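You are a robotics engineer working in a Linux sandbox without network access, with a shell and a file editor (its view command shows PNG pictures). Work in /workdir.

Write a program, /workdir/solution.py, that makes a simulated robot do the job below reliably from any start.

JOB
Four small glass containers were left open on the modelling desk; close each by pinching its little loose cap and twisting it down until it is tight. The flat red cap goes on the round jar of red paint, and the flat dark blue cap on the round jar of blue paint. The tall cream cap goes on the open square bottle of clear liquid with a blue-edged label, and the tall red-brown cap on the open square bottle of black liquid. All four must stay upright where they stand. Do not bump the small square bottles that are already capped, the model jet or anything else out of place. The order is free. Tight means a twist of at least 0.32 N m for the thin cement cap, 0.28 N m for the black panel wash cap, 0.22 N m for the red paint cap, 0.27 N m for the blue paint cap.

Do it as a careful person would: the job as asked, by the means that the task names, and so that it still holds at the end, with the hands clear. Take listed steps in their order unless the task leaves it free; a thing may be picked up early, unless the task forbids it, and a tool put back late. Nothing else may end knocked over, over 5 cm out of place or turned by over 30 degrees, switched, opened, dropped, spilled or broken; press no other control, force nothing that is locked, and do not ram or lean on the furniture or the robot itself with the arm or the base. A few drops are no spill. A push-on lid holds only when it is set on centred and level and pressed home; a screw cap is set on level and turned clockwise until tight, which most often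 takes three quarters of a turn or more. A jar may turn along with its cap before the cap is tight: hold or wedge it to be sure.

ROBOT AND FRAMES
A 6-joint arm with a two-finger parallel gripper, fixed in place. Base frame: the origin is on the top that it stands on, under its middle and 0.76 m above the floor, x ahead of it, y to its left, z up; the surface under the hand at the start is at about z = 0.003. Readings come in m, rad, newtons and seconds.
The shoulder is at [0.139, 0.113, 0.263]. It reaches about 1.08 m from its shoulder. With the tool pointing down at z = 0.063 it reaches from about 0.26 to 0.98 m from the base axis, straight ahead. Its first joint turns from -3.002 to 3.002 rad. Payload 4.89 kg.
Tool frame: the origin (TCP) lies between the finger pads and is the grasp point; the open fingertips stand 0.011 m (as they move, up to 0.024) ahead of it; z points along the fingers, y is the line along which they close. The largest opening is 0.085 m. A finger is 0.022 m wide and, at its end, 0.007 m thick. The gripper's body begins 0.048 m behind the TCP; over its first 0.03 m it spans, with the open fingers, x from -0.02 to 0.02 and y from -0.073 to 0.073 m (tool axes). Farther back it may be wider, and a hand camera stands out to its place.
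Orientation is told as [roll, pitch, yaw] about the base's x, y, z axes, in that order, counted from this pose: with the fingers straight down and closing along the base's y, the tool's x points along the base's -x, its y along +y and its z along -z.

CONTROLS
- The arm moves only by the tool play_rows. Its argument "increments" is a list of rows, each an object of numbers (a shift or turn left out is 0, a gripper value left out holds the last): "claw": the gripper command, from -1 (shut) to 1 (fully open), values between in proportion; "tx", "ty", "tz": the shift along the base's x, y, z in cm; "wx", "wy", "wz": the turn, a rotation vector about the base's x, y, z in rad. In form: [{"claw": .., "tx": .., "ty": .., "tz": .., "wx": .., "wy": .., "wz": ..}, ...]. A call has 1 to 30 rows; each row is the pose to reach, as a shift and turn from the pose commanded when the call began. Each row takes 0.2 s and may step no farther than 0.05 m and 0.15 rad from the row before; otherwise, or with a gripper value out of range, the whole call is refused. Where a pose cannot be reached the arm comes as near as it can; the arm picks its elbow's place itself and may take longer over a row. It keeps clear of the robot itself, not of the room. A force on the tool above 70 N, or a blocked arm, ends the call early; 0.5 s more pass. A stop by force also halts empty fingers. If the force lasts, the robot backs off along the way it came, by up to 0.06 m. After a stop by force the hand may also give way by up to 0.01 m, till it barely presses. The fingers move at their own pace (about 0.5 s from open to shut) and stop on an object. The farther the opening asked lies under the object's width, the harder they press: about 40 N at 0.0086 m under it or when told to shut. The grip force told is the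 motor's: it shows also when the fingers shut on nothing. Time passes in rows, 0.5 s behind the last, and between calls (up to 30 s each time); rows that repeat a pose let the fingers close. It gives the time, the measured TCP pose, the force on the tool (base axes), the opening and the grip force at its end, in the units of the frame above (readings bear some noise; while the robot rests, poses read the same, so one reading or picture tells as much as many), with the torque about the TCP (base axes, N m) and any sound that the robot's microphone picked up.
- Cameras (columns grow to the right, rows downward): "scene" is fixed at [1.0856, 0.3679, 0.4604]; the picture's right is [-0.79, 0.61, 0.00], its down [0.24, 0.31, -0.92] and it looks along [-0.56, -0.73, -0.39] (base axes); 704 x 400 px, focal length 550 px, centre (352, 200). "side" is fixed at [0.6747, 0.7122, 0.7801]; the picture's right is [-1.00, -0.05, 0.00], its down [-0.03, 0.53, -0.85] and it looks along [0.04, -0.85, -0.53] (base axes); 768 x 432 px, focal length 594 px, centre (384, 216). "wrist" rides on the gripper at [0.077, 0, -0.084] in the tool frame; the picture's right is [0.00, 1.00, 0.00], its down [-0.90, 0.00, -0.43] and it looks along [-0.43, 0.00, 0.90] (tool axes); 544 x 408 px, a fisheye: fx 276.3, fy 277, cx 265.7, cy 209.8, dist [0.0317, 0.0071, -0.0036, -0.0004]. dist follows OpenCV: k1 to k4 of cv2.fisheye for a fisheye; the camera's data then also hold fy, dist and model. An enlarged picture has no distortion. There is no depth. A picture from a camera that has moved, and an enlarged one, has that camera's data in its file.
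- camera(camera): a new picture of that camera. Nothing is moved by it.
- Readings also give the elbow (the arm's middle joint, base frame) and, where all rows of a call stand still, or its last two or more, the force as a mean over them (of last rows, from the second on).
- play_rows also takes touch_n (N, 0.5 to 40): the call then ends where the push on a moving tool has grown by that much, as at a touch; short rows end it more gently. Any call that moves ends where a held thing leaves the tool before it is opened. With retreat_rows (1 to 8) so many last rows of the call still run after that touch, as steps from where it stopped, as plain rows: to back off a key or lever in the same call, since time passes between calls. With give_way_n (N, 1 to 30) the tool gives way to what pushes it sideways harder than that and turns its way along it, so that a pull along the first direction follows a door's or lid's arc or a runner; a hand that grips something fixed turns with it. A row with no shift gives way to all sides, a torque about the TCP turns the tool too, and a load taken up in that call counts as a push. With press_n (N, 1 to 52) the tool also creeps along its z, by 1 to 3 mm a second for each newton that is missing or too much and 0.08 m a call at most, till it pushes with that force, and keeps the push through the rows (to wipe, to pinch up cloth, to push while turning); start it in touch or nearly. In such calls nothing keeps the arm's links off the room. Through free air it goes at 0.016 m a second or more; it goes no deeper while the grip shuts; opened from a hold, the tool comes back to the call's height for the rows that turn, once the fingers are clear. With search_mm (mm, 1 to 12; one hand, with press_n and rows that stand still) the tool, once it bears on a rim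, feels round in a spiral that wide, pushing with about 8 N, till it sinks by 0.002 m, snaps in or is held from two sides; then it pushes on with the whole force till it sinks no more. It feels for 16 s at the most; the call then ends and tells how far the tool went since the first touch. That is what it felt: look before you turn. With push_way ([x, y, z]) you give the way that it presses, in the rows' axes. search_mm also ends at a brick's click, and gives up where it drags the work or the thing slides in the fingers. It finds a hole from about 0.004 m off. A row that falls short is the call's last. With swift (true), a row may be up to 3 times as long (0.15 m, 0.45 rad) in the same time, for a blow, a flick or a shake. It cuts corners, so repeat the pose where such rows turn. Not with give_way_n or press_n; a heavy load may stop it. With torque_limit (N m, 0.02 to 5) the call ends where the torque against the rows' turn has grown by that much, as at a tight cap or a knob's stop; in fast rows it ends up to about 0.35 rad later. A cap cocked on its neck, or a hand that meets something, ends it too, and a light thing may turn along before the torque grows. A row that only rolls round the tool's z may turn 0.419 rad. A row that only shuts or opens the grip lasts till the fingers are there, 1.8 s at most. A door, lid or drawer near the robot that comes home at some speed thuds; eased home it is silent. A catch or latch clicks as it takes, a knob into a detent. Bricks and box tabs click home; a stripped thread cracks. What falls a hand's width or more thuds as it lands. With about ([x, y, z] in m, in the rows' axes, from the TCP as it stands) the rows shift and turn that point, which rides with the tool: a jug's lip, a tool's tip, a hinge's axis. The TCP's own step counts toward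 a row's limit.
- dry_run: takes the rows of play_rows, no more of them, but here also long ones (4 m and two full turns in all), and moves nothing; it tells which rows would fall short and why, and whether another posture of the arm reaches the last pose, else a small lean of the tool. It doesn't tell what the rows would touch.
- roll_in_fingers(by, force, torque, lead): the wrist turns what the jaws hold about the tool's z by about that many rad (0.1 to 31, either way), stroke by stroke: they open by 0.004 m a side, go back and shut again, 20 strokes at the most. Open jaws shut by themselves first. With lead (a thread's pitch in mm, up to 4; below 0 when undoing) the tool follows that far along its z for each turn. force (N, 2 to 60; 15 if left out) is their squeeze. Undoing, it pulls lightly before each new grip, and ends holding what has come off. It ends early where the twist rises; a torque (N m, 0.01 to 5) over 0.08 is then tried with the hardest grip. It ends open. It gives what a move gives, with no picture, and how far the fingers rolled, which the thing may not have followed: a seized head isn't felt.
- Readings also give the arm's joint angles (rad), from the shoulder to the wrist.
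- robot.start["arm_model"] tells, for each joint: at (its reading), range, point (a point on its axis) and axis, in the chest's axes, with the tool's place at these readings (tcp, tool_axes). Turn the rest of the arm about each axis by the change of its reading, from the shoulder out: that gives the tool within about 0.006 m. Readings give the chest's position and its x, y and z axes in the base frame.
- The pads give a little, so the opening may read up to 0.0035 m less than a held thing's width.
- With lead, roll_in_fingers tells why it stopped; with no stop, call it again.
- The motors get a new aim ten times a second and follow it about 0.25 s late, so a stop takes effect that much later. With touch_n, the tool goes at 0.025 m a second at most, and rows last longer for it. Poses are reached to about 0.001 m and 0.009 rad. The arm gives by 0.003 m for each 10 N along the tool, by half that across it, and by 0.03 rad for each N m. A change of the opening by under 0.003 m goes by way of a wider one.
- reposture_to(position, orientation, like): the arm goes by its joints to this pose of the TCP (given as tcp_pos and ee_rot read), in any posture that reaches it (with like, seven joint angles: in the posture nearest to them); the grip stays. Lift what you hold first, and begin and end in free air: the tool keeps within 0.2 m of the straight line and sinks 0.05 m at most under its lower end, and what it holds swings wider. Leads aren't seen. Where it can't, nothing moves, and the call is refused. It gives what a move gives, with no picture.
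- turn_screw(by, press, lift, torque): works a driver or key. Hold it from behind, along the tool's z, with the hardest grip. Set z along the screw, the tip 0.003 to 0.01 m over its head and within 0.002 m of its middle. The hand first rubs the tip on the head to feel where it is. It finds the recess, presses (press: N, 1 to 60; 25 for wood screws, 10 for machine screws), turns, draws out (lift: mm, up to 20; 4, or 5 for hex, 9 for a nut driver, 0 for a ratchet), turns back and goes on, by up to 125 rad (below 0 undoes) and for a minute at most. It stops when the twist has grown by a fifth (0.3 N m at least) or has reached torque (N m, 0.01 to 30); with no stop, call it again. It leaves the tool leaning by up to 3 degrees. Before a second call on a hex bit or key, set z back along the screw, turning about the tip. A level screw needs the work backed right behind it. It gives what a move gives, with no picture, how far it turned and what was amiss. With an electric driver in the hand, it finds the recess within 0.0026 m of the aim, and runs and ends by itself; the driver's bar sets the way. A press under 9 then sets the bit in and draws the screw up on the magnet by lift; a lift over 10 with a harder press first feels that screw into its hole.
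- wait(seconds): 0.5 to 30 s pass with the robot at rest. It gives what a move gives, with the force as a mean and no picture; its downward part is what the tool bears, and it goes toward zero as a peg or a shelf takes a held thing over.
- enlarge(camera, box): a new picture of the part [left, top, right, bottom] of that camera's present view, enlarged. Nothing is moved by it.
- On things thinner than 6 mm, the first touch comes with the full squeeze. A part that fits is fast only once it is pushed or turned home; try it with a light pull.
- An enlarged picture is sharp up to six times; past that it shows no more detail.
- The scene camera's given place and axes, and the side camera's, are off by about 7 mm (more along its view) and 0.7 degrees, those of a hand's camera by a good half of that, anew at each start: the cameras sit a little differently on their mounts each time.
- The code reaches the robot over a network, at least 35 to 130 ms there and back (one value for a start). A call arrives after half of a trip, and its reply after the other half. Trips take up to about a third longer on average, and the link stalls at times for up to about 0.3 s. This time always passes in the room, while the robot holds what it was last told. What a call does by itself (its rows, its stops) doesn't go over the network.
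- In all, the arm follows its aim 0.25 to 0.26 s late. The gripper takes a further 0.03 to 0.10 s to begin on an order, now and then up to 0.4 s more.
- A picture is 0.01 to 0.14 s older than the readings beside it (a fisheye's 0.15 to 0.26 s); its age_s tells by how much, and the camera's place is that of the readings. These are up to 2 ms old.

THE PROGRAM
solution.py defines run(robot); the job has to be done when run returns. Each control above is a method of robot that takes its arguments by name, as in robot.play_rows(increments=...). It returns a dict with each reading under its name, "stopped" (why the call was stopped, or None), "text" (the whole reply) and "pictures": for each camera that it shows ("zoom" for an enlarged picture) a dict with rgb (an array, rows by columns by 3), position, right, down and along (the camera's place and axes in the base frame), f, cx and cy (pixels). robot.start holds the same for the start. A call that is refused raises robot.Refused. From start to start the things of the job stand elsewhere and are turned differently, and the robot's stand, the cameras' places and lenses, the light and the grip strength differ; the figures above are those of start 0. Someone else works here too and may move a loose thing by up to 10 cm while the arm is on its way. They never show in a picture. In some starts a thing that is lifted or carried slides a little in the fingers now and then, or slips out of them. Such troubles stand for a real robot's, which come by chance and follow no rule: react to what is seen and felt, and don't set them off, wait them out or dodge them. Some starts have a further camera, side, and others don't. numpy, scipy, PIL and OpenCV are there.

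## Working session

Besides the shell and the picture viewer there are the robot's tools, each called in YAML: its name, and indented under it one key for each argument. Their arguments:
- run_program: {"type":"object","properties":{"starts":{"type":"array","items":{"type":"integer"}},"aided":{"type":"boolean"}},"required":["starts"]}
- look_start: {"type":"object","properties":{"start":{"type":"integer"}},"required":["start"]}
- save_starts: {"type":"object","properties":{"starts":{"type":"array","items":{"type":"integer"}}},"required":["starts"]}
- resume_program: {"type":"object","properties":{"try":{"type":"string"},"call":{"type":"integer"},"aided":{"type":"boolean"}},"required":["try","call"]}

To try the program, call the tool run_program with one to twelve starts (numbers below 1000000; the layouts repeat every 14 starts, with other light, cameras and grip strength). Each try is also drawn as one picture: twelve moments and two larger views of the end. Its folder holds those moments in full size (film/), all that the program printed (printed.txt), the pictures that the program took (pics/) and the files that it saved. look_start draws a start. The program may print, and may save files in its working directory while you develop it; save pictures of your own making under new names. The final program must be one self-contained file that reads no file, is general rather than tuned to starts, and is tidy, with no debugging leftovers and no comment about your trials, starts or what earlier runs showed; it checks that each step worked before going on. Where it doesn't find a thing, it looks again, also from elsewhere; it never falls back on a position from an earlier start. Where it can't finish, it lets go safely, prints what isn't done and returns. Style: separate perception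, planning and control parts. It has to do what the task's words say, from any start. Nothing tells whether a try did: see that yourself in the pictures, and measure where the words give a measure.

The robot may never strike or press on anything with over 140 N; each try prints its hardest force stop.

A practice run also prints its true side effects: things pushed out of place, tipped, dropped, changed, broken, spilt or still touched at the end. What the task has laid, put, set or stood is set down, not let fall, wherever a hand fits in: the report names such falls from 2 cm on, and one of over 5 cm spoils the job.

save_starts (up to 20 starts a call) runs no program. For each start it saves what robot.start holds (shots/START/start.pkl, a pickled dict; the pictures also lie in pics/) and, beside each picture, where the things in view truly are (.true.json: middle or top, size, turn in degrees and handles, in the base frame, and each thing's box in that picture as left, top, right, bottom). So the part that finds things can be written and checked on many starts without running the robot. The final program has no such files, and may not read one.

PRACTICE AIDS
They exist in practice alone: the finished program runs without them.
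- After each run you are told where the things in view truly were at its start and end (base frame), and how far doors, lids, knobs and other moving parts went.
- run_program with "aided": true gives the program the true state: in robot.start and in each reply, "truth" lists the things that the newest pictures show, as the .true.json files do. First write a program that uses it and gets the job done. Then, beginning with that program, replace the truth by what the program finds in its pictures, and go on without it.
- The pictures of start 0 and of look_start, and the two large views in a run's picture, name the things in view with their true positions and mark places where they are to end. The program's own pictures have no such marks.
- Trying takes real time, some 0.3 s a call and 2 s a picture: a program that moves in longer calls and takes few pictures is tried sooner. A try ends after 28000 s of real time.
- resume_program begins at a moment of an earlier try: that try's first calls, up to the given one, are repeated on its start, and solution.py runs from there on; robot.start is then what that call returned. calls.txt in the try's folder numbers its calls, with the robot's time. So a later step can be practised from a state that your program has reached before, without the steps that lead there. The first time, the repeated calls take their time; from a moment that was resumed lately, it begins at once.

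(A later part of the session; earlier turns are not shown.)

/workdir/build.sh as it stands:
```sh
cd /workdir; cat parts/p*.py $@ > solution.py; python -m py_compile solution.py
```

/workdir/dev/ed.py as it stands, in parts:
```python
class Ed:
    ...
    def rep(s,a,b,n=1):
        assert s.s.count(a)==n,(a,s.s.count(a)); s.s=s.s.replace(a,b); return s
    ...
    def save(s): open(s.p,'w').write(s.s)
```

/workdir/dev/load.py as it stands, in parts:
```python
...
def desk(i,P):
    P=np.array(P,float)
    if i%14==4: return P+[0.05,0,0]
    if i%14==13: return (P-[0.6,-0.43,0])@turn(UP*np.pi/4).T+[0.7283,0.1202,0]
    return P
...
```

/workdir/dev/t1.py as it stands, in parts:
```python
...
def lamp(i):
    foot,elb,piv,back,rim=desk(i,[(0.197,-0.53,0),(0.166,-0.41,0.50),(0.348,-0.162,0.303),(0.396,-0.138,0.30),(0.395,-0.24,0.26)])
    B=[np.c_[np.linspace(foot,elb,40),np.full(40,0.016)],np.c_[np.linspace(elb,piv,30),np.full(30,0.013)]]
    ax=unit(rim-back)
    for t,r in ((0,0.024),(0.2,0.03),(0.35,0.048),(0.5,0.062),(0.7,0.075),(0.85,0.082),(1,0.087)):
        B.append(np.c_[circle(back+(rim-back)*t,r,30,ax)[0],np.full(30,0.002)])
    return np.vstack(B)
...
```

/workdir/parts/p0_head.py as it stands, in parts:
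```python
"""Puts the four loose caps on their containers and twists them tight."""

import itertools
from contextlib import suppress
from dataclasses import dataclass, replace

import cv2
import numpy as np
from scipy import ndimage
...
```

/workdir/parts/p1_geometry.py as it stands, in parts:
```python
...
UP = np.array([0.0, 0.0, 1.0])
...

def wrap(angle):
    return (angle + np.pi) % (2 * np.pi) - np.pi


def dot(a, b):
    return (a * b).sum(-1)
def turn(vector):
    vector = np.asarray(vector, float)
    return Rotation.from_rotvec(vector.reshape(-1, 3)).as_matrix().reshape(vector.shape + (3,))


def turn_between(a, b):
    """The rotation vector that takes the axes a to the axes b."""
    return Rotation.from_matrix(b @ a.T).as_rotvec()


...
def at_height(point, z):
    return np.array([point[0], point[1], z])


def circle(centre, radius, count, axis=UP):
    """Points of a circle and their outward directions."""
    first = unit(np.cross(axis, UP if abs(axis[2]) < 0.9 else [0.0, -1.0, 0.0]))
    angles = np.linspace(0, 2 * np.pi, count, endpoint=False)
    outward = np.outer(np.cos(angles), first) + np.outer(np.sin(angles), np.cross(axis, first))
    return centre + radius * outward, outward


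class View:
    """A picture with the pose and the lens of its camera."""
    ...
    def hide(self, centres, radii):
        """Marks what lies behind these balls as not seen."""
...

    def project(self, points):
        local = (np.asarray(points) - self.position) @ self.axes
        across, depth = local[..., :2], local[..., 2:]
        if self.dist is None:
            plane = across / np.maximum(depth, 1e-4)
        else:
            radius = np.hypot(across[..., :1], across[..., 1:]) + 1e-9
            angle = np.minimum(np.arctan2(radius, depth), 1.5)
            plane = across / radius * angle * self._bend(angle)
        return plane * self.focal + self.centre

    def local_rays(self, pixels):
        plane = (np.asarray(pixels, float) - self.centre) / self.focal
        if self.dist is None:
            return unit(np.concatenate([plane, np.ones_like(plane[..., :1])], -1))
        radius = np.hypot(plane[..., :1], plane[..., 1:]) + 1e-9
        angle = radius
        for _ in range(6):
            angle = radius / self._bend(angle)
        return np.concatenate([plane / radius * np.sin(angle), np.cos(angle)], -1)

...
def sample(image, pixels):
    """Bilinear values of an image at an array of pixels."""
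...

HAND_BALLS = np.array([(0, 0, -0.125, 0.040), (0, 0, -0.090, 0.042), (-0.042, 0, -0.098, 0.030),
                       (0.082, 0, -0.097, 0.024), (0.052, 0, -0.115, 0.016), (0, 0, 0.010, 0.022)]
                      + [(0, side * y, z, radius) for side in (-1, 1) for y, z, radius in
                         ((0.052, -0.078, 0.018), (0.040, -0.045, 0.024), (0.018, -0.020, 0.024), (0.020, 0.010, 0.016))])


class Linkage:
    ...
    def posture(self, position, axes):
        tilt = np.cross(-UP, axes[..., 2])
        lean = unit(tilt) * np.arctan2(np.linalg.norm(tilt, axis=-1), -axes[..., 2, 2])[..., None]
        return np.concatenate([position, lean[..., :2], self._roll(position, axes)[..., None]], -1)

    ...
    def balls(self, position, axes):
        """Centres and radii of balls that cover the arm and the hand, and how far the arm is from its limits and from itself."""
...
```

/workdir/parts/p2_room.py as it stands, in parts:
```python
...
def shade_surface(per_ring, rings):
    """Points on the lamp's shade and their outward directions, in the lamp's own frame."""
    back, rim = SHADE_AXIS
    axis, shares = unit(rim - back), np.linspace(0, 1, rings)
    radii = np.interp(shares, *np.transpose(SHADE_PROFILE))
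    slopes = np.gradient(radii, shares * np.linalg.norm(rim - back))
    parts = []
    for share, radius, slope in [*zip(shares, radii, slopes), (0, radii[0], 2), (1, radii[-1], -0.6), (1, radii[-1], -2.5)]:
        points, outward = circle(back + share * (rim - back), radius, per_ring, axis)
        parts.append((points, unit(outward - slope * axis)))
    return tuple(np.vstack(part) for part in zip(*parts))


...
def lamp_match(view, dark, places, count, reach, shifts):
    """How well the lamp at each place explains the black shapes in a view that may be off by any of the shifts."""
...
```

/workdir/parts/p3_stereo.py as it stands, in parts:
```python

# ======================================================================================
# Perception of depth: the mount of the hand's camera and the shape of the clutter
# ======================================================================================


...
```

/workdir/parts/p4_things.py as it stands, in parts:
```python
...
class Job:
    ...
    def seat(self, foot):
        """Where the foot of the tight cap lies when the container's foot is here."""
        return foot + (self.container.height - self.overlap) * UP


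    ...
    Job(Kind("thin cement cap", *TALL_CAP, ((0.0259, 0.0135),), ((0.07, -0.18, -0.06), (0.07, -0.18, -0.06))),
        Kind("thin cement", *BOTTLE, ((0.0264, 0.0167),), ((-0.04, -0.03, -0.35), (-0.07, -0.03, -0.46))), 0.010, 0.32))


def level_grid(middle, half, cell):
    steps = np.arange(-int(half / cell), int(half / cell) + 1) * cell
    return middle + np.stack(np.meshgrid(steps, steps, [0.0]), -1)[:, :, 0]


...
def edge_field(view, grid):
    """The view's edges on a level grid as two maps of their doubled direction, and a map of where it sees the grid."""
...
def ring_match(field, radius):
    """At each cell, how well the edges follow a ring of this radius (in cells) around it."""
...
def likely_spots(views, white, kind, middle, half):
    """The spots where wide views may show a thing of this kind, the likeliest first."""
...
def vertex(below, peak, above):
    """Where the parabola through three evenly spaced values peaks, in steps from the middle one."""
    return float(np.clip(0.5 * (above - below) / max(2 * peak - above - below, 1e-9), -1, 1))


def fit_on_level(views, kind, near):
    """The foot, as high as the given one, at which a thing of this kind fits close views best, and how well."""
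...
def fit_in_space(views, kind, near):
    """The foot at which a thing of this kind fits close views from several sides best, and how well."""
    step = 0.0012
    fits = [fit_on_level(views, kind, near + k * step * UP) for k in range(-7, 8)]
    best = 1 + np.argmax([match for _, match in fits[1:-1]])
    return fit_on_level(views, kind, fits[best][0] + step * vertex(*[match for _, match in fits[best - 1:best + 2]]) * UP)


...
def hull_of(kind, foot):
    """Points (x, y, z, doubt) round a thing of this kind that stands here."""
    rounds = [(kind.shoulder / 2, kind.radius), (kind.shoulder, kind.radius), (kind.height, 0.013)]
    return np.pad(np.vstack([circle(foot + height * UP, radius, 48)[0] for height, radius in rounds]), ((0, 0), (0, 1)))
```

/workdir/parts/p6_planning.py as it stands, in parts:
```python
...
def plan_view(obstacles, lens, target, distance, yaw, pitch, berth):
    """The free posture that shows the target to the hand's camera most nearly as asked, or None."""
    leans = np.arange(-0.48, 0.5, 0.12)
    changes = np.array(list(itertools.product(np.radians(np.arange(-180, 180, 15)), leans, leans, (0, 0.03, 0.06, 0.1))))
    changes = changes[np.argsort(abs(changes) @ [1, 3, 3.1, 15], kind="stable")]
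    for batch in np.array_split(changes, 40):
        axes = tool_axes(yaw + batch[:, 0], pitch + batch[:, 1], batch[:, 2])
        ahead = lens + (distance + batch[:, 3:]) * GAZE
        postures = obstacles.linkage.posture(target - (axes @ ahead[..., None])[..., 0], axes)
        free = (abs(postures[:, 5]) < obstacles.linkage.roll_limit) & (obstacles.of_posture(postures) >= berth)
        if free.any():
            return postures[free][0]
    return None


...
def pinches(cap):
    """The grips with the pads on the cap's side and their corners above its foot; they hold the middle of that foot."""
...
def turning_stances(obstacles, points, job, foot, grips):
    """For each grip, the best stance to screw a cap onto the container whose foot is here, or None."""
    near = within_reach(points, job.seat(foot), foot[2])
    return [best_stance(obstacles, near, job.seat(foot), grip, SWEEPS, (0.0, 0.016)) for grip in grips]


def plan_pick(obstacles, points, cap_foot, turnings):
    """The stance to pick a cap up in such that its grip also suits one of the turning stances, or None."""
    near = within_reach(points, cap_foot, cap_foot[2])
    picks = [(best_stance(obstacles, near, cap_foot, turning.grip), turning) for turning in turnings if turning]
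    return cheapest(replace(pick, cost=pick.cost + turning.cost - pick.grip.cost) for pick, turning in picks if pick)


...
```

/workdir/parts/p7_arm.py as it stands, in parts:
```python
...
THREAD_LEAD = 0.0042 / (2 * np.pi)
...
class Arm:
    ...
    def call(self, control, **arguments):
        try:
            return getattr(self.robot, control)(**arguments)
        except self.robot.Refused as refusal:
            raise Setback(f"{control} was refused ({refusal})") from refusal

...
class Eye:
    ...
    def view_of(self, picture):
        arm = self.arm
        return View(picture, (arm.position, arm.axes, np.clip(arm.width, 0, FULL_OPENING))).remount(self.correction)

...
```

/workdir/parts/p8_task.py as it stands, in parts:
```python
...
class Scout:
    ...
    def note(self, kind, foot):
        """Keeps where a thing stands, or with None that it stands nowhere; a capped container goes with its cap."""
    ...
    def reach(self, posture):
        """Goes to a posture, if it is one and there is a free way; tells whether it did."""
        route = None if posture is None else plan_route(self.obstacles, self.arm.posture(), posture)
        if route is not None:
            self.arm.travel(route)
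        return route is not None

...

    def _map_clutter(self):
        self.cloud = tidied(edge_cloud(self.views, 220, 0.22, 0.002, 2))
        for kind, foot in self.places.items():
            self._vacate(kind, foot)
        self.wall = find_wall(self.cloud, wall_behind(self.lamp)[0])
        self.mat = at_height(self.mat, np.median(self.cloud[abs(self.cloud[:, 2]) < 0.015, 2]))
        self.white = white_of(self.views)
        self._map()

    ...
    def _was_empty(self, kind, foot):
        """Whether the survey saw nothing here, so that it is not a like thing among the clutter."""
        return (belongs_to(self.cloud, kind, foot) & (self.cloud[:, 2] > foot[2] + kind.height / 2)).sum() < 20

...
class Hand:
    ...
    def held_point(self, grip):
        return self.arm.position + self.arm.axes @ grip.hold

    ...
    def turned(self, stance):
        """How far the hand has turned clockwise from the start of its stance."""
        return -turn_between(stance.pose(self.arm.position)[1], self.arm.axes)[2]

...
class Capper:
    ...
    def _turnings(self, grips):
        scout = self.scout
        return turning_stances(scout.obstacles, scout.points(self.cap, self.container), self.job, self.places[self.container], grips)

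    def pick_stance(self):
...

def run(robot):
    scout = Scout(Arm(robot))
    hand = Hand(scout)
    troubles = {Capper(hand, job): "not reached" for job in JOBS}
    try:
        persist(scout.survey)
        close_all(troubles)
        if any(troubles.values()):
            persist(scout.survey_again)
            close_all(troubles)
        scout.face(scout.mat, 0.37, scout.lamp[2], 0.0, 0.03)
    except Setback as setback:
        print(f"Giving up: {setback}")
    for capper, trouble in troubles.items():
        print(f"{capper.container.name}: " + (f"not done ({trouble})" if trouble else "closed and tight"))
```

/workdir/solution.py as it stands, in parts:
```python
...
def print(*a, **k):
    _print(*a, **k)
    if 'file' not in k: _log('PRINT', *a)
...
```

```bash
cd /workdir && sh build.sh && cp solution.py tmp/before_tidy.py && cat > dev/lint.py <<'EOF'
import ast, sys, collections
src = open('solution.py').read(); tree = ast.parse(src)
loads = collections.Counter(); attrs = collections.Counter()
for n in ast.walk(tree):
    if isinstance(n, ast.Name) and isinstance(n.ctx, ast.Load): loads[n.id] += 1
    if isinstance(n, ast.Attribute) and isinstance(n.ctx, ast.Load): attrs[n.attr] += 1
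for n in tree.body:
    names = []
    if isinstance(n, (ast.FunctionDef, ast.ClassDef)): names = [n.name]
    elif isinstance(n, ast.Assign): names = [m.id for t in n.targets for m in ast.walk(t) if isinstance(m, ast.Name)]
    elif isinstance(n, (ast.Import, ast.ImportFrom)): names = [a.asname or a.name for a in n.names]
    for m in names:
        if not loads[m] and m != 'run': print('unused', m)
    if isinstance(n, ast.ClassDef):
        for f in n.body:
            if isinstance(f, ast.FunctionDef) and not attrs[f.name] and not f.name.startswith('__'): print('unused method', n.name, f.name)
for n in ast.walk(tree):
    if isinstance(n, ast.Attribute) and isinstance(n.ctx, ast.Store) and not attrs[n.attr]: print('unused attr', n.attr)
    if isinstance(n, ast.FunctionDef):
        st = {m.id for m in ast.walk(n) if isinstance(m, ast.Name) and isinstance(m.ctx, ast.Store)} | {a.arg for a in n.args.args}
        ld = {m.id for m in ast.walk(n) if isinstance(m, ast.Name) and isinstance(m.ctx, ast.Load)}
        for m in st - ld - {'_', 'self'}: print('unused local', n.name, m)
        if not ast.get_docstring(n) and n.end_lineno - n.lineno > 5 and not n.name.startswith('__'): print('no doc', n.name)
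L = src.split('\n')
print('lines', len(L), 'over 120:', sum(len(l) > 120 for l in L), 'max', max(map(len, L)))
def strip(t):
    for n in ast.walk(t):
        if isinstance(n, (ast.FunctionDef, ast.ClassDef, ast.Module)) and ast.get_docstring(n): n.body = n.body[1:]
    return t
if len(sys.argv) > 1:
    import difflib
    a, b = (ast.unparse(strip(ast.parse(s))).split('\n') for s in (open(sys.argv[1]).read(), src))
    print('\n'.join(l[:220] for l in difflib.unified_diff(a, b, lineterm='', n=0)) or 'same code')
EOF
python dev/lint.py; awk 'length>120 {print FILENAME":"FNR": "$0}' parts/*.py
```

```text
unused wrap
no doc run
no doc project
no doc local_rays
no doc _map_clutter
no doc _pick
lines 1682 over 120: 47 max 138
parts/p1_geometry.py:39:     about_x, about_y, about_z = (turn(np.multiply.outer(angle, axis)) for angle, axis in zip((bank, pitch, yaw), np.eye(3)))
parts/p1_geometry.py:183:                          ((0.052, -0.078, 0.018), (0.040, -0.045, 0.024), (0.018, -0.020, 0.024), (0.020, 0.010, 0.016))])
parts/p1_geometry.py:222:         slack = np.min([self.upper_arm + self.forearm - span[..., 0], span[..., 0] - 0.12, (radius - self.offsets[2]) / 6], axis=0)
parts/p1_geometry.py:240:         """Centres and radii of balls that cover the arm and the hand, and how far the arm is from its limits and from itself."""
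parts/p2_room.py:20:     for share, radius, slope in [*zip(shares, radii, slopes), (0, radii[0], 2), (1, radii[-1], -0.6), (1, radii[-1], -2.5)]:
parts/p2_room.py:27:     """Points all round the lamp, in its own frame; the shade is squared off, which keeps the arm well away from its rim."""
parts/p2_room.py:30:     knobs = [circle(joint + [side, 0, 0], 0.012, 12, np.eye(3)[0])[0] for joint in LAMP_JOINTS for side in (-0.014, 0.014)]
parts/p2_room.py:74:         (within, inner_clear), (beyond, outer_clear) = (np.moveaxis(sample(dark, p + shift), -1, 0) for p in (inner, outer))
parts/p2_room.py:81:     """Narrows the places down in stages of (outline points, reach, shift step, kept places, step to their neighbours)."""
parts/p2_room.py:87:         scores = np.concatenate([sum(lamp_match(view, dark, batch, count, reach, shifts) for view, dark in zip(views, darks))
parts/p2_room.py:95:     """For places of the lamp, the plane (normal, offset) just behind its foot, which is clamped to the desk's back edge."""
parts/p2_room.py:134:     grid = np.stack(np.meshgrid(np.arange(-0.3, 1.3, cell), np.arange(-1.0, 1.0, cell), [desk_level], indexing="ij"), -1)[:, :, 0]
parts/p3_stereo.py:91:         shift = self.focal * (self.position - other.position)[:2] / (other.position[2] - z) + scale * self.corner - other.corner
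parts/p3_stereo.py:92:         seen = other.seen[tuple((scale * self.edges[k] + shift[1 - k]).astype(int).clip(0, other.seen.shape[k] - 1) for k in (0, 1))]
parts/p3_stereo.py:131:     _, clumps = connected_components(coo_matrix((np.ones(links.shape[1]), links), shape=(len(points),) * 2), directed=False)
parts/p3_stereo.py:143:         cells = np.unique(np.c_[np.round(behind @ normal / 0.003), np.round(behind @ np.cross(normal, UP) / 0.01)], axis=0)
parts/p3_stereo.py:146:             lines.append(((lengths ** 2).sum(), np.r_[normal, -0.003 * offsets[lengths > 0.6 * lengths.max()].min() - 0.003]))
parts/p4_things.py:102:     tolerances = np.array([(0.05, 0.05, 0.30), (0.12, 0.12, 0.35)]) + np.abs(kind.tints) @ [(0.4, 0, 0), (0, 0.4, 0), (0.04, 0.04, 0.25)]
parts/p4_things.py:108:     return np.mean([ring_match(sum(edge_field(view, level_grid(middle + height * UP, half, cell)) for view in views), radius / cell)
parts/p4_things.py:132:     cells = np.array([column + vertex(*match[row, column - 1:column + 2]), row + vertex(*match[row - 1:row + 2, column])])
parts/p4_things.py:141:     return fit_on_level(views, kind, fits[best][0] + step * vertex(*[match for _, match in fits[best - 1:best + 2]]) * UP)
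parts/p4_things.py:145:     """The foot of the thing that close views show near here, if it is more like this kind than like any other, or None."""
parts/p4_things.py:154:     return (np.linalg.norm(points[:, :2] - foot[:2], axis=1) < kind.radius + 0.007) & (points[:, 2] < foot[2] + kind.height + 0.007)
parts/p6_planning.py:14:     """What the arm has to keep clear of: the lamp, the wall, and the clutter as points or as all that is under a ceiling."""
parts/p6_planning.py:29:         """The room from the lamp, the wall and the arm itself, and from the clutter for the balls from the wrist to the last."""
parts/p6_planning.py:62:         """Whether the room stays that of the ends, within these bounds; from a tighter end it has to grow at this rate."""
parts/p6_planning.py:93:     changes = np.array(list(itertools.product(np.radians(np.arange(-180, 180, 15)), leans, leans, (0, 0.03, 0.06, 0.1))))
parts/p7_arm.py:145:         """Screws clockwise round the upright through the pivot, keeping its load; tells whether the torque stopped it."""
parts/p7_arm.py:152:             steps.append(np.r_[position - self.position - bend[:3] + bent[:3], turn_between(turn(-bent[3:]), turn(-bend[3:]) @ spin)])
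parts/p7_arm.py:181:         return self.view_of(self.arm.call("enlarge", camera="wrist", box=[int(side) for side in box])["pictures"]["zoom"])
parts/p7_arm.py:186:         pictures = pictures or {name: arm.call("camera", camera=name)["pictures"][name] for name in arm.robot.start["pictures"]}
parts/p7_arm.py:188:         fingers = arm.position + [(0, side * (arm.width / 2 + 0.012), z) for side in (-1, 1) for z in (0, -0.03, -0.06)] @ arm.axes.T
parts/p7_arm.py:189:         return [self.view_of(picture) if name == "wrist" else View(picture).hide(np.vstack([centres, fingers]), np.r_[radii, [0.022] * 6])
parts/p8_task.py:30:         return np.vstack([self.cloud] + [hull_of(kind, foot) for kind, foot in self.places.items() if kind not in left_out])
parts/p8_task.py:81:         """Finds the mat and, roughly, the lamp; while they can't be made out, the hand rises out of the cameras' way."""
parts/p8_task.py:109:         """Views from above, at spots that count from the mat's middle toward the wall and along it, away from the lamp."""
parts/p8_task.py:148:         yaws = np.arctan2(target[1], target[0]) - 0.25 + np.array([-2.1, 0.0, 2.1]) * (1 if self.arm.posture()[5] > 0 else -1)
parts/p8_task.py:156:         """Spots worth a close look: where the thing was or belongs, and what wide views round there and of the desk show."""
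parts/p8_task.py:166:                 yield from filter(lambda spot: self._was_empty(kind, spot), likely_spots(views, self.white, kind, last, 0.15))
parts/p8_task.py:224:         if np.linalg.norm(self.arm.position - position) > 0.002 and not self.scout.reach(self.arm.linkage.posture(position, axes)):
parts/p8_task.py:299:         return turning_stances(scout.obstacles, scout.points(self.cap, self.container), self.job, self.places[self.container], grips)
parts/p8_task.py:304:         return plan_pick(self.scout.obstacles, self.scout.points(self.cap), self.places[self.cap], self._turnings(pinches(self.cap)))
parts/p8_task.py:338:         """Lowers the carried cap on the neck and starts it there; it is then never lifted off, lest the container come along.
parts/p8_task.py:340:         A touch below the seat means that the cap has slid up between the fingers, whose tips must not bear on the container.
parts/p8_task.py:356:         """Brings the carried cap over the neck, looking to the last whether the container is still there, and starts it."""
parts/p8_task.py:398:         self.scout.note(self.cap, at_height(hand.held_point(grip), max(foot[2] - THREAD_LEAD * hand.turned(stance), place[2])))
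parts/p8_task.py:438:         """Twists till the torque is felt: once with a wide margin, or twice where the container's footing leaves little."""
```

```bash
cd /workdir && cat dev/ed.py; cp -r parts old/parts_before_tidy; cat > dev/tidy1.py <<'EOF'
import sys; sys.path.insert(0, 'dev')
from ed import Ed

e = Ed('parts/p0_head.py')
e.rep('"""Puts the four loose caps on their containers and twists them tight."""', '''"""Puts the four loose caps on their containers and twists them tight.

The hand's camera maps the desk and finds each cap and container. A cap is pinched, set on the neck and screwed down to
its seat. A container would spin on the desk before its cap is tight, so the last few degrees are given with the shut
fingertips, which pin it down through the cap and turn till the wrist feels the torque.

The parts are geometry, perception, planning, control and the task. Lengths are in m, angles in rad and forces in N.
"""''')
e.save()

e = Ed('parts/p1_geometry.py')
e.rep('''def wrap(angle):
    return (angle + np.pi) % (2 * np.pi) - np.pi


''', '')
e.rep('''    about_x, about_y, about_z = (turn(np.multiply.outer(angle, axis)) for angle, axis in zip((bank, pitch, yaw), np.eye(3)))
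''', '''    about_x, about_y, about_z = map(turn, map(np.multiply.outer, (bank, pitch, yaw), np.eye(3)))
''')
e.rep('''    def project(self, points):
''', '''    def project(self, points):
        """The pixels that show these points."""
''')
e.rep('''    def local_rays(self, pixels):
''', '''    def local_rays(self, pixels):
        """The directions, in the camera's own axes, that these pixels show."""
''')
e.rep('''HAND_BALLS = np.array([(0, 0, -0.125, 0.040), (0, 0, -0.090, 0.042), (-0.042, 0, -0.098, 0.030),
                       (0.082, 0, -0.097, 0.024), (0.052, 0, -0.115, 0.016), (0, 0, 0.010, 0.022)]
                      + [(0, side * y, z, radius) for side in (-1, 1) for y, z, radius in
                         ((0.052, -0.078, 0.018), (0.040, -0.045, 0.024), (0.018, -0.020, 0.024), (0.020, 0.010, 0.016))])
''', '''# Balls that cover the hand, in the tool's axes: (y, z, radius) along a finger, and (x, y, z, radius) for the whole.
FINGER_BALLS = ((0.052, -0.078, 0.018), (0.040, -0.045, 0.024), (0.018, -0.020, 0.024), (0.020, 0.010, 0.016))
HAND_BALLS = np.array([(0, 0, -0.125, 0.040), (0, 0, -0.090, 0.042), (-0.042, 0, -0.098, 0.030),
                       (0.082, 0, -0.097, 0.024), (0.052, 0, -0.115, 0.016), (0, 0, 0.010, 0.022)]
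                      + [(0, side * y, z, radius) for side in (-1, 1) for y, z, radius in FINGER_BALLS])
''')
e.rep('''        slack = np.min([self.upper_arm + self.forearm - span[..., 0], span[..., 0] - 0.12, (radius - self.offsets[2]) / 6], axis=0)
        return (self.base, self.base + self.offsets[0] * left, elbow, wrist1, wrist2, wrist3), \\
               (UP, left, left, left, link, along), slack
''', '''        slack = np.min([self.upper_arm + self.forearm - span[..., 0], span[..., 0] - 0.12,
                        (radius - self.offsets[2]) / 6], axis=0)
        points = self.base, self.base + self.offsets[0] * left, elbow, wrist1, wrist2, wrist3
        return points, (UP, left, left, left, link, along), slack
''')
e.rep('"""Centres and radii of balls that cover the arm and the hand, and how far the arm is from its limits and from itself."""',
      '"""Centres and radii of balls that cover arm and hand, and how far the arm is from its limits and itself."""')
e.save()

e = Ed('parts/p2_room.py')
e.rep('''# ======================================================================================
# Perception of the room''', '''

# ======================================================================================
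# Perception of the room''')
e.rep('''    parts = []
    for share, radius, slope in [*zip(shares, radii, slopes), (0, radii[0], 2), (1, radii[-1], -0.6), (1, radii[-1], -2.5)]:
''', '''    ends = (0, radii[0], 2), (1, radii[-1], -0.6), (1, radii[-1], -2.5)
    parts = []
    for share, radius, slope in [*zip(shares, radii, slopes), *ends]:
''')
e.rep('"""Points all round the lamp, in its own frame; the shade is squared off, which keeps the arm well away from its rim."""',
      '"""Points all round the lamp, in its own frame; the shade is squared off to keep the arm well off its rim."""')
e.rep('''    knobs = [circle(joint + [side, 0, 0], 0.012, 12, np.eye(3)[0])[0] for joint in LAMP_JOINTS for side in (-0.014, 0.014)]
''', '''    knobs = [circle(joint + [side, 0, 0], 0.012, 12, np.eye(3)[0])[0]
             for joint in LAMP_JOINTS for side in (-0.014, 0.014)]
''')
e.rep('''        (within, inner_clear), (beyond, outer_clear) = (np.moveaxis(sample(dark, p + shift), -1, 0) for p in (inner, outer))
''', '''        within, inner_clear = np.moveaxis(sample(dark, inner + shift), -1, 0)
        beyond, outer_clear = np.moveaxis(sample(dark, outer + shift), -1, 0)
''')
e.rep('"""Narrows the places down in stages of (outline points, reach, shift step, kept places, step to their neighbours)."""',
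      '"""Narrows the places down in stages of (outline points, reach, shift step, kept places, step to neighbours)."""')
e.rep('''        scores = np.concatenate([sum(lamp_match(view, dark, batch, count, reach, shifts) for view, dark in zip(views, darks))
                                 for batch in np.array_split(places, len(places) // 500 + 1)])
''', '''        batches = np.array_split(places, len(places) // 500 + 1)
        scores = sum(np.concatenate([lamp_match(view, dark, batch, count, reach, shifts) for batch in batches])
                     for view, dark in zip(views, darks))
''')
e.rep('"""For places of the lamp, the plane (normal, offset) just behind its foot, which is clamped to the desk\'s back edge."""',
      '"""For places of the lamp, the plane (normal, offset) just behind its foot on the desk\'s back edge."""')
e.rep('''    grid = np.stack(np.meshgrid(np.arange(-0.3, 1.3, cell), np.arange(-1.0, 1.0, cell), [desk_level], indexing="ij"), -1)[:, :, 0]
''', '''    ahead, aside = np.arange(-0.3, 1.3, cell), np.arange(-1.0, 1.0, cell)
    grid = np.stack(np.meshgrid(ahead, aside, [desk_level], indexing="ij"), -1)[:, :, 0]
''')
e.save()

e = Ed('parts/p3_stereo.py')
e.rep('''        shift = self.focal * (self.position - other.position)[:2] / (other.position[2] - z) + scale * self.corner - other.corner
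        seen = other.seen[tuple((scale * self.edges[k] + shift[1 - k]).astype(int).clip(0, other.seen.shape[k] - 1) for k in (0, 1))]
''', '''        parallax = self.focal * (self.position - other.position)[:2] / (other.position[2] - z)
        shift = parallax + scale * self.corner - other.corner
        seen = other.seen[tuple((scale * self.edges[k] + shift[1 - k]).astype(int).clip(0, other.seen.shape[k] - 1)
                                for k in (0, 1))]
''')
e.rep('''    _, clumps = connected_components(coo_matrix((np.ones(links.shape[1]), links), shape=(len(points),) * 2), directed=False)
''', '''    graph = coo_matrix((np.ones(links.shape[1]), links), shape=(len(points),) * 2)
    _, clumps = connected_components(graph, directed=False)
''')
e.rep('''        cells = np.unique(np.c_[np.round(behind @ normal / 0.003), np.round(behind @ np.cross(normal, UP) / 0.01)], axis=0)
''', '''        cells = np.unique(np.round(np.c_[behind @ normal / 0.003, behind @ np.cross(normal, UP) / 0.01]), axis=0)
''')
e.rep('''            lines.append(((lengths ** 2).sum(), np.r_[normal, -0.003 * offsets[lengths > 0.6 * lengths.max()].min() - 0.003]))
''', '''            outermost = offsets[lengths > 0.6 * lengths.max()].min()
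            lines.append(((lengths ** 2).sum(), np.r_[normal, -0.003 * outermost - 0.003]))
''')
e.save()

e = Ed('parts/p4_things.py')
e.rep('''    tolerances = np.array([(0.05, 0.05, 0.30), (0.12, 0.12, 0.35)]) + np.abs(kind.tints) @ [(0.4, 0, 0), (0, 0.4, 0), (0.04, 0.04, 0.25)]
''', '''    tolerances = LEAST_TINT_TOLERANCES + np.abs(kind.tints) @ TINT_TOLERANCE_GAINS
''')
e.rep('''0.010, 0.32))

''', '''0.010, 0.32))
LEAST_TINT_TOLERANCES = np.array([(0.05, 0.05, 0.30), (0.12, 0.12, 0.35)])
TINT_TOLERANCE_GAINS = np.array([(0.4, 0, 0), (0, 0.4, 0), (0.04, 0.04, 0.25)])

''')
e.rep('''    return np.mean([ring_match(sum(edge_field(view, level_grid(middle + height * UP, half, cell)) for view in views), radius / cell)
                    for height, radius in rings], axis=0)
''', '''    matches = []
    for height, radius in rings:
        grid = level_grid(middle + height * UP, half, cell)
        matches.append(ring_match(sum(edge_field(view, grid) for view in views), radius / cell))
    return np.mean(matches, axis=0)
''')
e.rep('''    cells = np.array([column + vertex(*match[row, column - 1:column + 2]), row + vertex(*match[row - 1:row + 2, column])])
''', '''    cells = np.array([column + vertex(*match[row, column - 1:column + 2]),
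                      row + vertex(*match[row - 1:row + 2, column])])
''')
e.rep('''    fits = [fit_on_level(views, kind, near + k * step * UP) for k in range(-7, 8)]
    best = 1 + np.argmax([match for _, match in fits[1:-1]])
    return fit_on_level(views, kind, fits[best][0] + step * vertex(*[match for _, match in fits[best - 1:best + 2]]) * UP)
''', '''    feet, matches = zip(*[fit_on_level(views, kind, near + k * step * UP) for k in range(-7, 8)])
    best = 1 + np.argmax(matches[1:-1])
    return fit_on_level(views, kind, feet[best] + step * vertex(*matches[best - 1:best + 2]) * UP)
''')
e.rep('"""The foot of the thing that close views show near here, if it is more like this kind than like any other, or None."""',
      '"""The foot of what close views show near here, if it is more like this kind than like any other, or None."""')
e.rep('''    return (np.linalg.norm(points[:, :2] - foot[:2], axis=1) < kind.radius + 0.007) & (points[:, 2] < foot[2] + kind.height + 0.007)
''', '''    away = np.linalg.norm(points[:, :2] - foot[:2], axis=1)
    return (away < kind.radius + 0.007) & (points[:, 2] < foot[2] + kind.height + 0.007)
''')
e.save()

e = Ed('parts/p6_planning.py')
e.rep('"""What the arm has to keep clear of: the lamp, the wall, and the clutter as points or as all that is under a ceiling."""',
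      '"""What the arm keeps clear of: the lamp, the wall, and the clutter as points or as all under a ceiling."""')
e.rep('"""The room from the lamp, the wall and the arm itself, and from the clutter for the balls from the wrist to the last."""',
      '"""The room from the lamp, the wall, the arm itself and, for the balls from wrist to last, the clutter."""')
e.rep('"""Whether the room stays that of the ends, within these bounds; from a tighter end it has to grow at this rate."""',
      '"""Whether the room stays that of the ends, within these bounds, and grows from a tight end at this rate."""')
e.rep('''    leans = np.arange(-0.48, 0.5, 0.12)
    changes = np.array(list(itertools.product(np.radians(np.arange(-180, 180, 15)), leans, leans, (0, 0.03, 0.06, 0.1))))
''', '''    swings, leans = np.radians(np.arange(-180, 180, 15)), np.arange(-0.48, 0.5, 0.12)
    changes = np.array(list(itertools.product(swings, leans, leans, (0, 0.03, 0.06, 0.1))))
''')
e.save()

e = Ed('parts/p7_arm.py')
e.rep('"""Screws clockwise round the upright through the pivot, keeping its load; tells whether the torque stopped it."""',
      '"""Screws clockwise round the upright through the pivot, under load; tells whether the torque stopped it."""')
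e.rep('''            steps.append(np.r_[position - self.position - bend[:3] + bent[:3], turn_between(turn(-bent[3:]), turn(-bend[3:]) @ spin)])
''', '''            steps.append(np.r_[position - self.position - bend[:3] + bent[:3],
                               turn_between(turn(-bent[3:]), turn(-bend[3:]) @ spin)])
''')
e.rep('''        return self.view_of(self.arm.call("enlarge", camera="wrist", box=[int(side) for side in box])["pictures"]["zoom"])
''', '''        reply = self.arm.call("enlarge", camera="wrist", box=[int(side) for side in box])
        return self.view_of(reply["pictures"]["zoom"])
''')
e.rep('''        pictures = pictures or {name: arm.call("camera", camera=name)["pictures"][name] for name in arm.robot.start["pictures"]}
        centres, radii, _ = arm.linkage.balls(arm.position, arm.axes)
        fingers = arm.position + [(0, side * (arm.width / 2 + 0.012), z) for side in (-1, 1) for z in (0, -0.03, -0.06)] @ arm.axes.T
        return [self.view_of(picture) if name == "wrist" else View(picture).hide(np.vstack([centres, fingers]), np.r_[radii, [0.022] * 6])
''', '''        cameras = arm.robot.start["pictures"]
        pictures = pictures or {name: arm.call("camera", camera=name)["pictures"][name] for name in cameras}
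        centres, radii, _ = arm.linkage.balls(arm.position, arm.axes)
        fingers = [(0, side * (arm.width / 2 + 0.012), z) for side in (-1, 1) for z in (0, -0.03, -0.06)]
        centres, radii = np.vstack([centres, arm.position + fingers @ arm.axes.T]), np.r_[radii, [0.022] * len(fingers)]
        return [self.view_of(picture) if name == "wrist" else View(picture).hide(centres, radii)
''')
e.save()

e = Ed('parts/p8_task.py')
e.rep('''        return np.vstack([self.cloud] + [hull_of(kind, foot) for kind, foot in self.places.items() if kind not in left_out])
''', '''        hulls = [hull_of(kind, foot) for kind, foot in self.places.items() if kind not in left_out]
        return np.vstack([self.cloud] + hulls)
''')
e.rep('"""Finds the mat and, roughly, the lamp; while they can\'t be made out, the hand rises out of the cameras\' way."""',
      '"""Finds the mat and, roughly, the lamp; while they can\'t be made out, the hand rises out of the way."""')
e.rep('"""Views from above, at spots that count from the mat\'s middle toward the wall and along it, away from the lamp."""',
      '"""Views from above, of spots counted from the mat\'s middle toward the wall, and along it from the lamp."""')
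e.rep('''    def _map_clutter(self):
''', '''    def _map_clutter(self):
        """Works out the clutter, the wall, the desk's level and the light from the latest views of the desk."""
''')
e.rep('''        yaws = np.arctan2(target[1], target[0]) - 0.25 + np.array([-2.1, 0.0, 2.1]) * (1 if self.arm.posture()[5] > 0 else -1)
''', '''        way = 1 if self.arm.posture()[5] > 0 else -1
        yaws = np.arctan2(target[1], target[0]) - 0.25 + np.array([-2.1, 0.0, 2.1]) * way
''')
e.rep('"""Spots worth a close look: where the thing was or belongs, and what wide views round there and of the desk show."""',
      '"""Spots worth a close look: where the thing was or belongs, then round there, then all over the desk."""')
e.rep('''                yield from filter(lambda spot: self._was_empty(kind, spot), likely_spots(views, self.white, kind, last, 0.15))
''', '''                raised = likely_spots(views, self.white, kind, last, 0.15)
                yield from (spot for spot in raised if self._was_empty(kind, spot))
''')
e.rep('''        if np.linalg.norm(self.arm.position - position) > 0.002 and not self.scout.reach(self.arm.linkage.posture(position, axes)):
''', '''        there = np.linalg.norm(self.arm.position - position) <= 0.002
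        if not there and not self.scout.reach(self.arm.linkage.posture(position, axes)):
''')
e.rep('''        scout = self.scout
        return turning_stances(scout.obstacles, scout.points(self.cap, self.container), self.job, self.places[self.container], grips)
''', '''        others = self.scout.points(self.cap, self.container)
        return turning_stances(self.scout.obstacles, others, self.job, self.places[self.container], grips)
''')
e.rep('''        return plan_pick(self.scout.obstacles, self.scout.points(self.cap), self.places[self.cap], self._turnings(pinches(self.cap)))

    def _pick(self):
''', '''        turnings = self._turnings(pinches(self.cap))
        return plan_pick(self.scout.obstacles, self.scout.points(self.cap), self.places[self.cap], turnings)

    def _pick(self):
        """Pinches the cap where it lies and lifts it."""
''')
e.rep('''        """Lowers the carried cap on the neck and starts it there; it is then never lifted off, lest the container come along.

        A touch below the seat means that the cap has slid up between the fingers, whose tips must not bear on the container.
''', '''        """Lowers the carried cap on the neck and starts it there.

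        The cap is then never lifted off, lest the container come along. A touch below the seat means that the cap has
        slid up between the fingers, whose tips must not bear on the container.
''')
e.rep('"""Brings the carried cap over the neck, looking to the last whether the container is still there, and starts it."""',
      '"""Brings the carried cap over the neck, watching that the container is still there, and starts it."""')
e.rep('''        self.scout.note(self.cap, at_height(hand.held_point(grip), max(foot[2] - THREAD_LEAD * hand.turned(stance), place[2])))
''', '''        level = max(foot[2] - THREAD_LEAD * hand.turned(stance), place[2])
        self.scout.note(self.cap, at_height(hand.held_point(grip), level))
''')
e.rep('"""Twists till the torque is felt: once with a wide margin, or twice where the container\'s footing leaves little."""',
      '"""Twists till the torque is felt: once with a wide margin, or twice where the footing leaves little."""')
e.rep('''def run(robot):
''', '''def run(robot):
    """Closes the four containers, with a second round for any that is left, and leaves the hand high over the desk."""
''')
e.save()
EOF
python dev/tidy1.py && sh build.sh && python dev/lint.py tmp/before_tidy.py
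```

```text
class Ed:
    def __init__(s,p): s.p='/workdir/'+p; s.s=open(s.p).read()
    def rep(s,a,b,n=1):
        assert s.s.count(a)==n,(a,s.s.count(a)); s.s=s.s.replace(a,b); return s
    def between(s,a,b,new):
        i=s.s.index(a); j=s.s.index(b,i); s.s=s.s[:i]+new+s.s[j:]; return s
    def save(s): open(s.p,'w').write(s.s)
lines 1721 over 120: 0 max 120
--- 
+++ 
@@ -20,3 +19,0 @@
-def wrap(angle):
-    return (angle + np.pi) % (2 * np.pi) - np.pi
-
@@ -37 +34 @@
-    about_x, about_y, about_z = (turn(np.multiply.outer(angle, axis)) for angle, axis in zip((bank, pitch, yaw), np.eye(3)))
+    about_x, about_y, about_z = map(turn, map(np.multiply.outer, (bank, pitch, yaw), np.eye(3)))
@@ -149 +146,2 @@
-HAND_BALLS = np.array([(0, 0, -0.125, 0.04), (0, 0, -0.09, 0.042), (-0.042, 0, -0.098, 0.03), (0.082, 0, -0.097, 0.024), (0.052, 0, -0.115, 0.016), (0, 0, 0.01, 0.022)] + [(0, side * y, z, radius) for side in (-1, 1) fo
+FINGER_BALLS = ((0.052, -0.078, 0.018), (0.04, -0.045, 0.024), (0.018, -0.02, 0.024), (0.02, 0.01, 0.016))
+HAND_BALLS = np.array([(0, 0, -0.125, 0.04), (0, 0, -0.09, 0.042), (-0.042, 0, -0.098, 0.03), (0.082, 0, -0.097, 0.024), (0.052, 0, -0.115, 0.016), (0, 0, 0.01, 0.022)] + [(0, side * y, z, radius) for side in (-1, 1) fo
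@@ -183 +181,2 @@
-        return ((self.base, self.base + self.offsets[0] * left, elbow, wrist1, wrist2, wrist3), (UP, left, left, left, link, along), slack)
+        points = (self.base, self.base + self.offsets[0] * left, elbow, wrist1, wrist2, wrist3)
+        return (points, (UP, left, left, left, link, along), slack)
@@ -224,0 +224 @@
+    ends = ((0, radii[0], 2), (1, radii[-1], -0.6), (1, radii[-1], -2.5))
@@ -226 +226 @@
-    for share, radius, slope in [*zip(shares, radii, slopes), (0, radii[0], 2), (1, radii[-1], -0.6), (1, radii[-1], -2.5)]:
+    for share, radius, slope in [*zip(shares, radii, slopes), *ends]:
@@ -268 +268,2 @@
-        (within, inner_clear), (beyond, outer_clear) = (np.moveaxis(sample(dark, p + shift), -1, 0) for p in (inner, outer))
+        within, inner_clear = np.moveaxis(sample(dark, inner + shift), -1, 0)
+        beyond, outer_clear = np.moveaxis(sample(dark, outer + shift), -1, 0)
@@ -279 +280,2 @@
-        scores = np.concatenate([sum((lamp_match(view, dark, batch, count, reach, shifts) for view, dark in zip(views, darks))) for batch in np.array_split(places, len(places) // 500 + 1)])
+        batches = np.array_split(places, len(places) // 500 + 1)
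+        scores = sum((np.concatenate([lamp_match(view, dark, batch, count, reach, shifts) for batch in batches]) for view, dark in zip(views, darks)))
@@ -314 +316,2 @@
-    grid = np.stack(np.meshgrid(np.arange(-0.3, 1.3, cell), np.arange(-1.0, 1.0, cell), [desk_level], indexing='ij'), -1)[:, :, 0]
+    ahead, aside = (np.arange(-0.3, 1.3, cell), np.arange(-1.0, 1.0, cell))
+    grid = np.stack(np.meshgrid(ahead, aside, [desk_level], indexing='ij'), -1)[:, :, 0]
@@ -397 +400,2 @@
-        shift = self.focal * (self.position - other.position)[:2] / (other.position[2] - z) + scale * self.corner - other.corner
+        parallax = self.focal * (self.position - other.position)[:2] / (other.position[2] - z)
+        shift = parallax + scale * self.corner - other.corner
@@ -430 +434,2 @@
-    _, clumps = connected_components(coo_matrix((np.ones(links.shape[1]), links), shape=(len(points),) * 2), directed=False)
+    graph = coo_matrix((np.ones(links.shape[1]), links), shape=(len(points),) * 2)
+    _, clumps = connected_components(graph, directed=False)
@@ -440 +445 @@
-        cells = np.unique(np.c_[np.round(behind @ normal / 0.003), np.round(behind @ np.cross(normal, UP) / 0.01)], axis=0)
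+        cells = np.unique(np.round(np.c_[behind @ normal / 0.003, behind @ np.cross(normal, UP) / 0.01]), axis=0)
@@ -443 +448,2 @@
-            lines.append(((lengths ** 2).sum(), np.r_[normal, -0.003 * offsets[lengths > 0.6 * lengths.max()].min() - 0.003]))
+            outermost = offsets[lengths > 0.6 * lengths.max()].min()
+            lines.append(((lengths ** 2).sum(), np.r_[normal, -0.003 * outermost - 0.003]))
@@ -467,0 +474,2 @@
+LEAST_TINT_TOLERANCES = np.array([(0.05, 0.05, 0.3), (0.12, 0.12, 0.35)])
+TINT_TOLERANCE_GAINS = np.array([(0.4, 0, 0), (0, 0.4, 0), (0.04, 0.04, 0.25)])
@@ -511 +519 @@
-    tolerances = np.array([(0.05, 0.05, 0.3), (0.12, 0.12, 0.35)]) + np.abs(kind.tints) @ [(0.4, 0, 0), (0, 0.4, 0), (0.04, 0.04, 0.25)]
+    tolerances = LEAST_TINT_TOLERANCES + np.abs(kind.tints) @ TINT_TOLERANCE_GAINS
@@ -515 +523,5 @@
-    return np.mean([ring_match(sum((edge_field(view, level_grid(middle + height * UP, half, cell)) for view in views)), radius / cell) for height, radius in rings], axis=0)
+    matches = []
+    for height, radius in rings:
+        grid = level_grid(middle + height * UP, half, cell)
+        matches.append(ring_match(sum((edge_field(view, grid) for view in views)), radius / cell))
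+    return np.mean(matches, axis=0)
@@ -537,3 +549,3 @@
-    fits = [fit_on_level(views, kind, near + k * step * UP) for k in range(-7, 8)]
-    best = 1 + np.argmax([match for _, match in fits[1:-1]])
-    return fit_on_level(views, kind, fits[best][0] + step * vertex(*[match for _, match in fits[best - 1:best + 2]]) * UP)
+    feet, matches = zip(*[fit_on_level(views, kind, near + k * step * UP) for k in range(-7, 8)])
+    best = 1 + np.argmax(matches[1:-1])
+    return fit_on_level(views, kind, feet[best] + step * vertex(*matches[best - 1:best + 2]) * UP)
@@ -547 +559,2 @@
-    return (np.linalg.norm(points[:, :2] - foot[:2], axis=1) < kind.radius + 0.007) & (points[:, 2] < foot[2] + kind.height + 0.007)
+    away = np.linalg.norm(points[:, :2] - foot[:2], axis=1)
+    return (away < kind.radius + 0.007) & (points[:, 2] < foot[2] + kind.height + 0.007)
@@ -625,2 +638,2 @@
-    leans = np.arange(-0.48, 0.5, 0.12)
-    changes = np.array(list(itertools.product(np.radians(np.arange(-180, 180, 15)), leans, leans, (0, 0.03, 0.06, 0.1))))
+    swings, leans = (np.radians(np.arange(-180, 180, 15)), np.arange(-0.48, 0.5, 0.12))
+    changes = np.array(list(itertools.product(swings, leans, leans, (0, 0.03, 0.06, 0.1))))
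@@ -867 +880,2 @@
-        return self.view_of(self.arm.call('enlarge', camera='wrist', box=[int(side) for side in box])['pictures']['zoom'])
+        reply = self.arm.call('enlarge', camera='wrist', box=[int(side) for side in box])
+        return self.view_of(reply['pictures']['zoom'])
@@ -871 +885,2 @@
-        pictures = pictures or {name: arm.call('camera', camera=name)['pictures'][name] for name in arm.robot.start['pictures']}
+        cameras = arm.robot.start['pictures']
+        pictures = pictures or {name: arm.call('camera', camera=name)['pictures'][name] for name in cameras}
@@ -873,2 +888,3 @@
-        fingers = arm.position + [(0, side * (arm.width / 2 + 0.012), z) for side in (-1, 1) for z in (0, -0.03, -0.06)] @ arm.axes.T
-        return [self.view_of(picture) if name == 'wrist' else View(picture).hide(np.vstack([centres, fingers]), np.r_[radii, [0.022] * 6]) for name, picture in pictures.items()]
+        fingers = [(0, side * (arm.width / 2 + 0.012), z) for side in (-1, 1) for z in (0, -0.03, -0.06)]
+        centres, radii = (np.vstack([centres, arm.position + fingers @ arm.axes.T]), np.r_[radii, [0.022] * len(fingers)])
+        return [self.view_of(picture) if name == 'wrist' else View(picture).hide(centres, radii) for name, picture in pictures.items()]
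@@ -895 +911,2 @@
-        return np.vstack([self.cloud] + [hull_of(kind, foot) for kind, foot in self.places.items() if kind not in left_out])
+        hulls = [hull_of(kind, foot) for kind, foot in self.places.items() if kind not in left_out]
+        return np.vstack([self.cloud] + hulls)
@@ -1002 +1019,2 @@
-        yaws = np.arctan2(target[1], target[0]) - 0.25 + np.array([-2.1, 0.0, 2.1]) * (1 if self.arm.posture()[5] > 0 else -1)
+        way = 1 if self.arm.posture()[5] > 0 else -1
+        yaws = np.arctan2(target[1], target[0]) - 0.25 + np.array([-2.1, 0.0, 2.1]) * way
@@ -1017 +1035,2 @@
-                yield from filter(lambda spot: self._was_empty(kind, spot), likely_spots(views, self.white, kind, last, 0.15))
+                raised = likely_spots(views, self.white, kind, last, 0.15)
+                yield from (spot for spot in raised if self._was_empty(kind, spot))
@@ -1068 +1087,2 @@
-        if np.linalg.norm(self.arm.position - position) > 0.002 and (not self.scout.reach(self.arm.linkage.posture(position, axes))):
+        there = np.linalg.norm(self.arm.position - position) <= 0.002
+        if not there and (not self.scout.reach(self.arm.linkage.posture(position, axes))):
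@@ -1134,2 +1154,2 @@
-        scout = self.scout
-        return turning_stances(scout.obstacles, scout.points(self.cap, self.container), self.job, self.places[self.container], grips)
+        others = self.scout.points(self.cap, self.container)
+        return turning_stances(self.scout.obstacles, others, self.job, self.places[self.container], grips)
@@ -1140 +1160,2 @@
-        return plan_pick(self.scout.obstacles, self.scout.points(self.cap), self.places[self.cap], self._turnings(pinches(self.cap)))
+        turnings = self._turnings(pinches(self.cap))
+        return plan_pick(self.scout.obstacles, self.scout.points(self.cap), self.places[self.cap], turnings)
@@ -1224 +1245,2 @@
-        self.scout.note(self.cap, at_height(hand.held_point(grip), max(foot[2] - THREAD_LEAD * hand.turned(stance), place[2])))
+        level = max(foot[2] - THREAD_LEAD * hand.turned(stance), place[2])
+        self.scout.note(self.cap, at_height(hand.held_point(grip), level))
```

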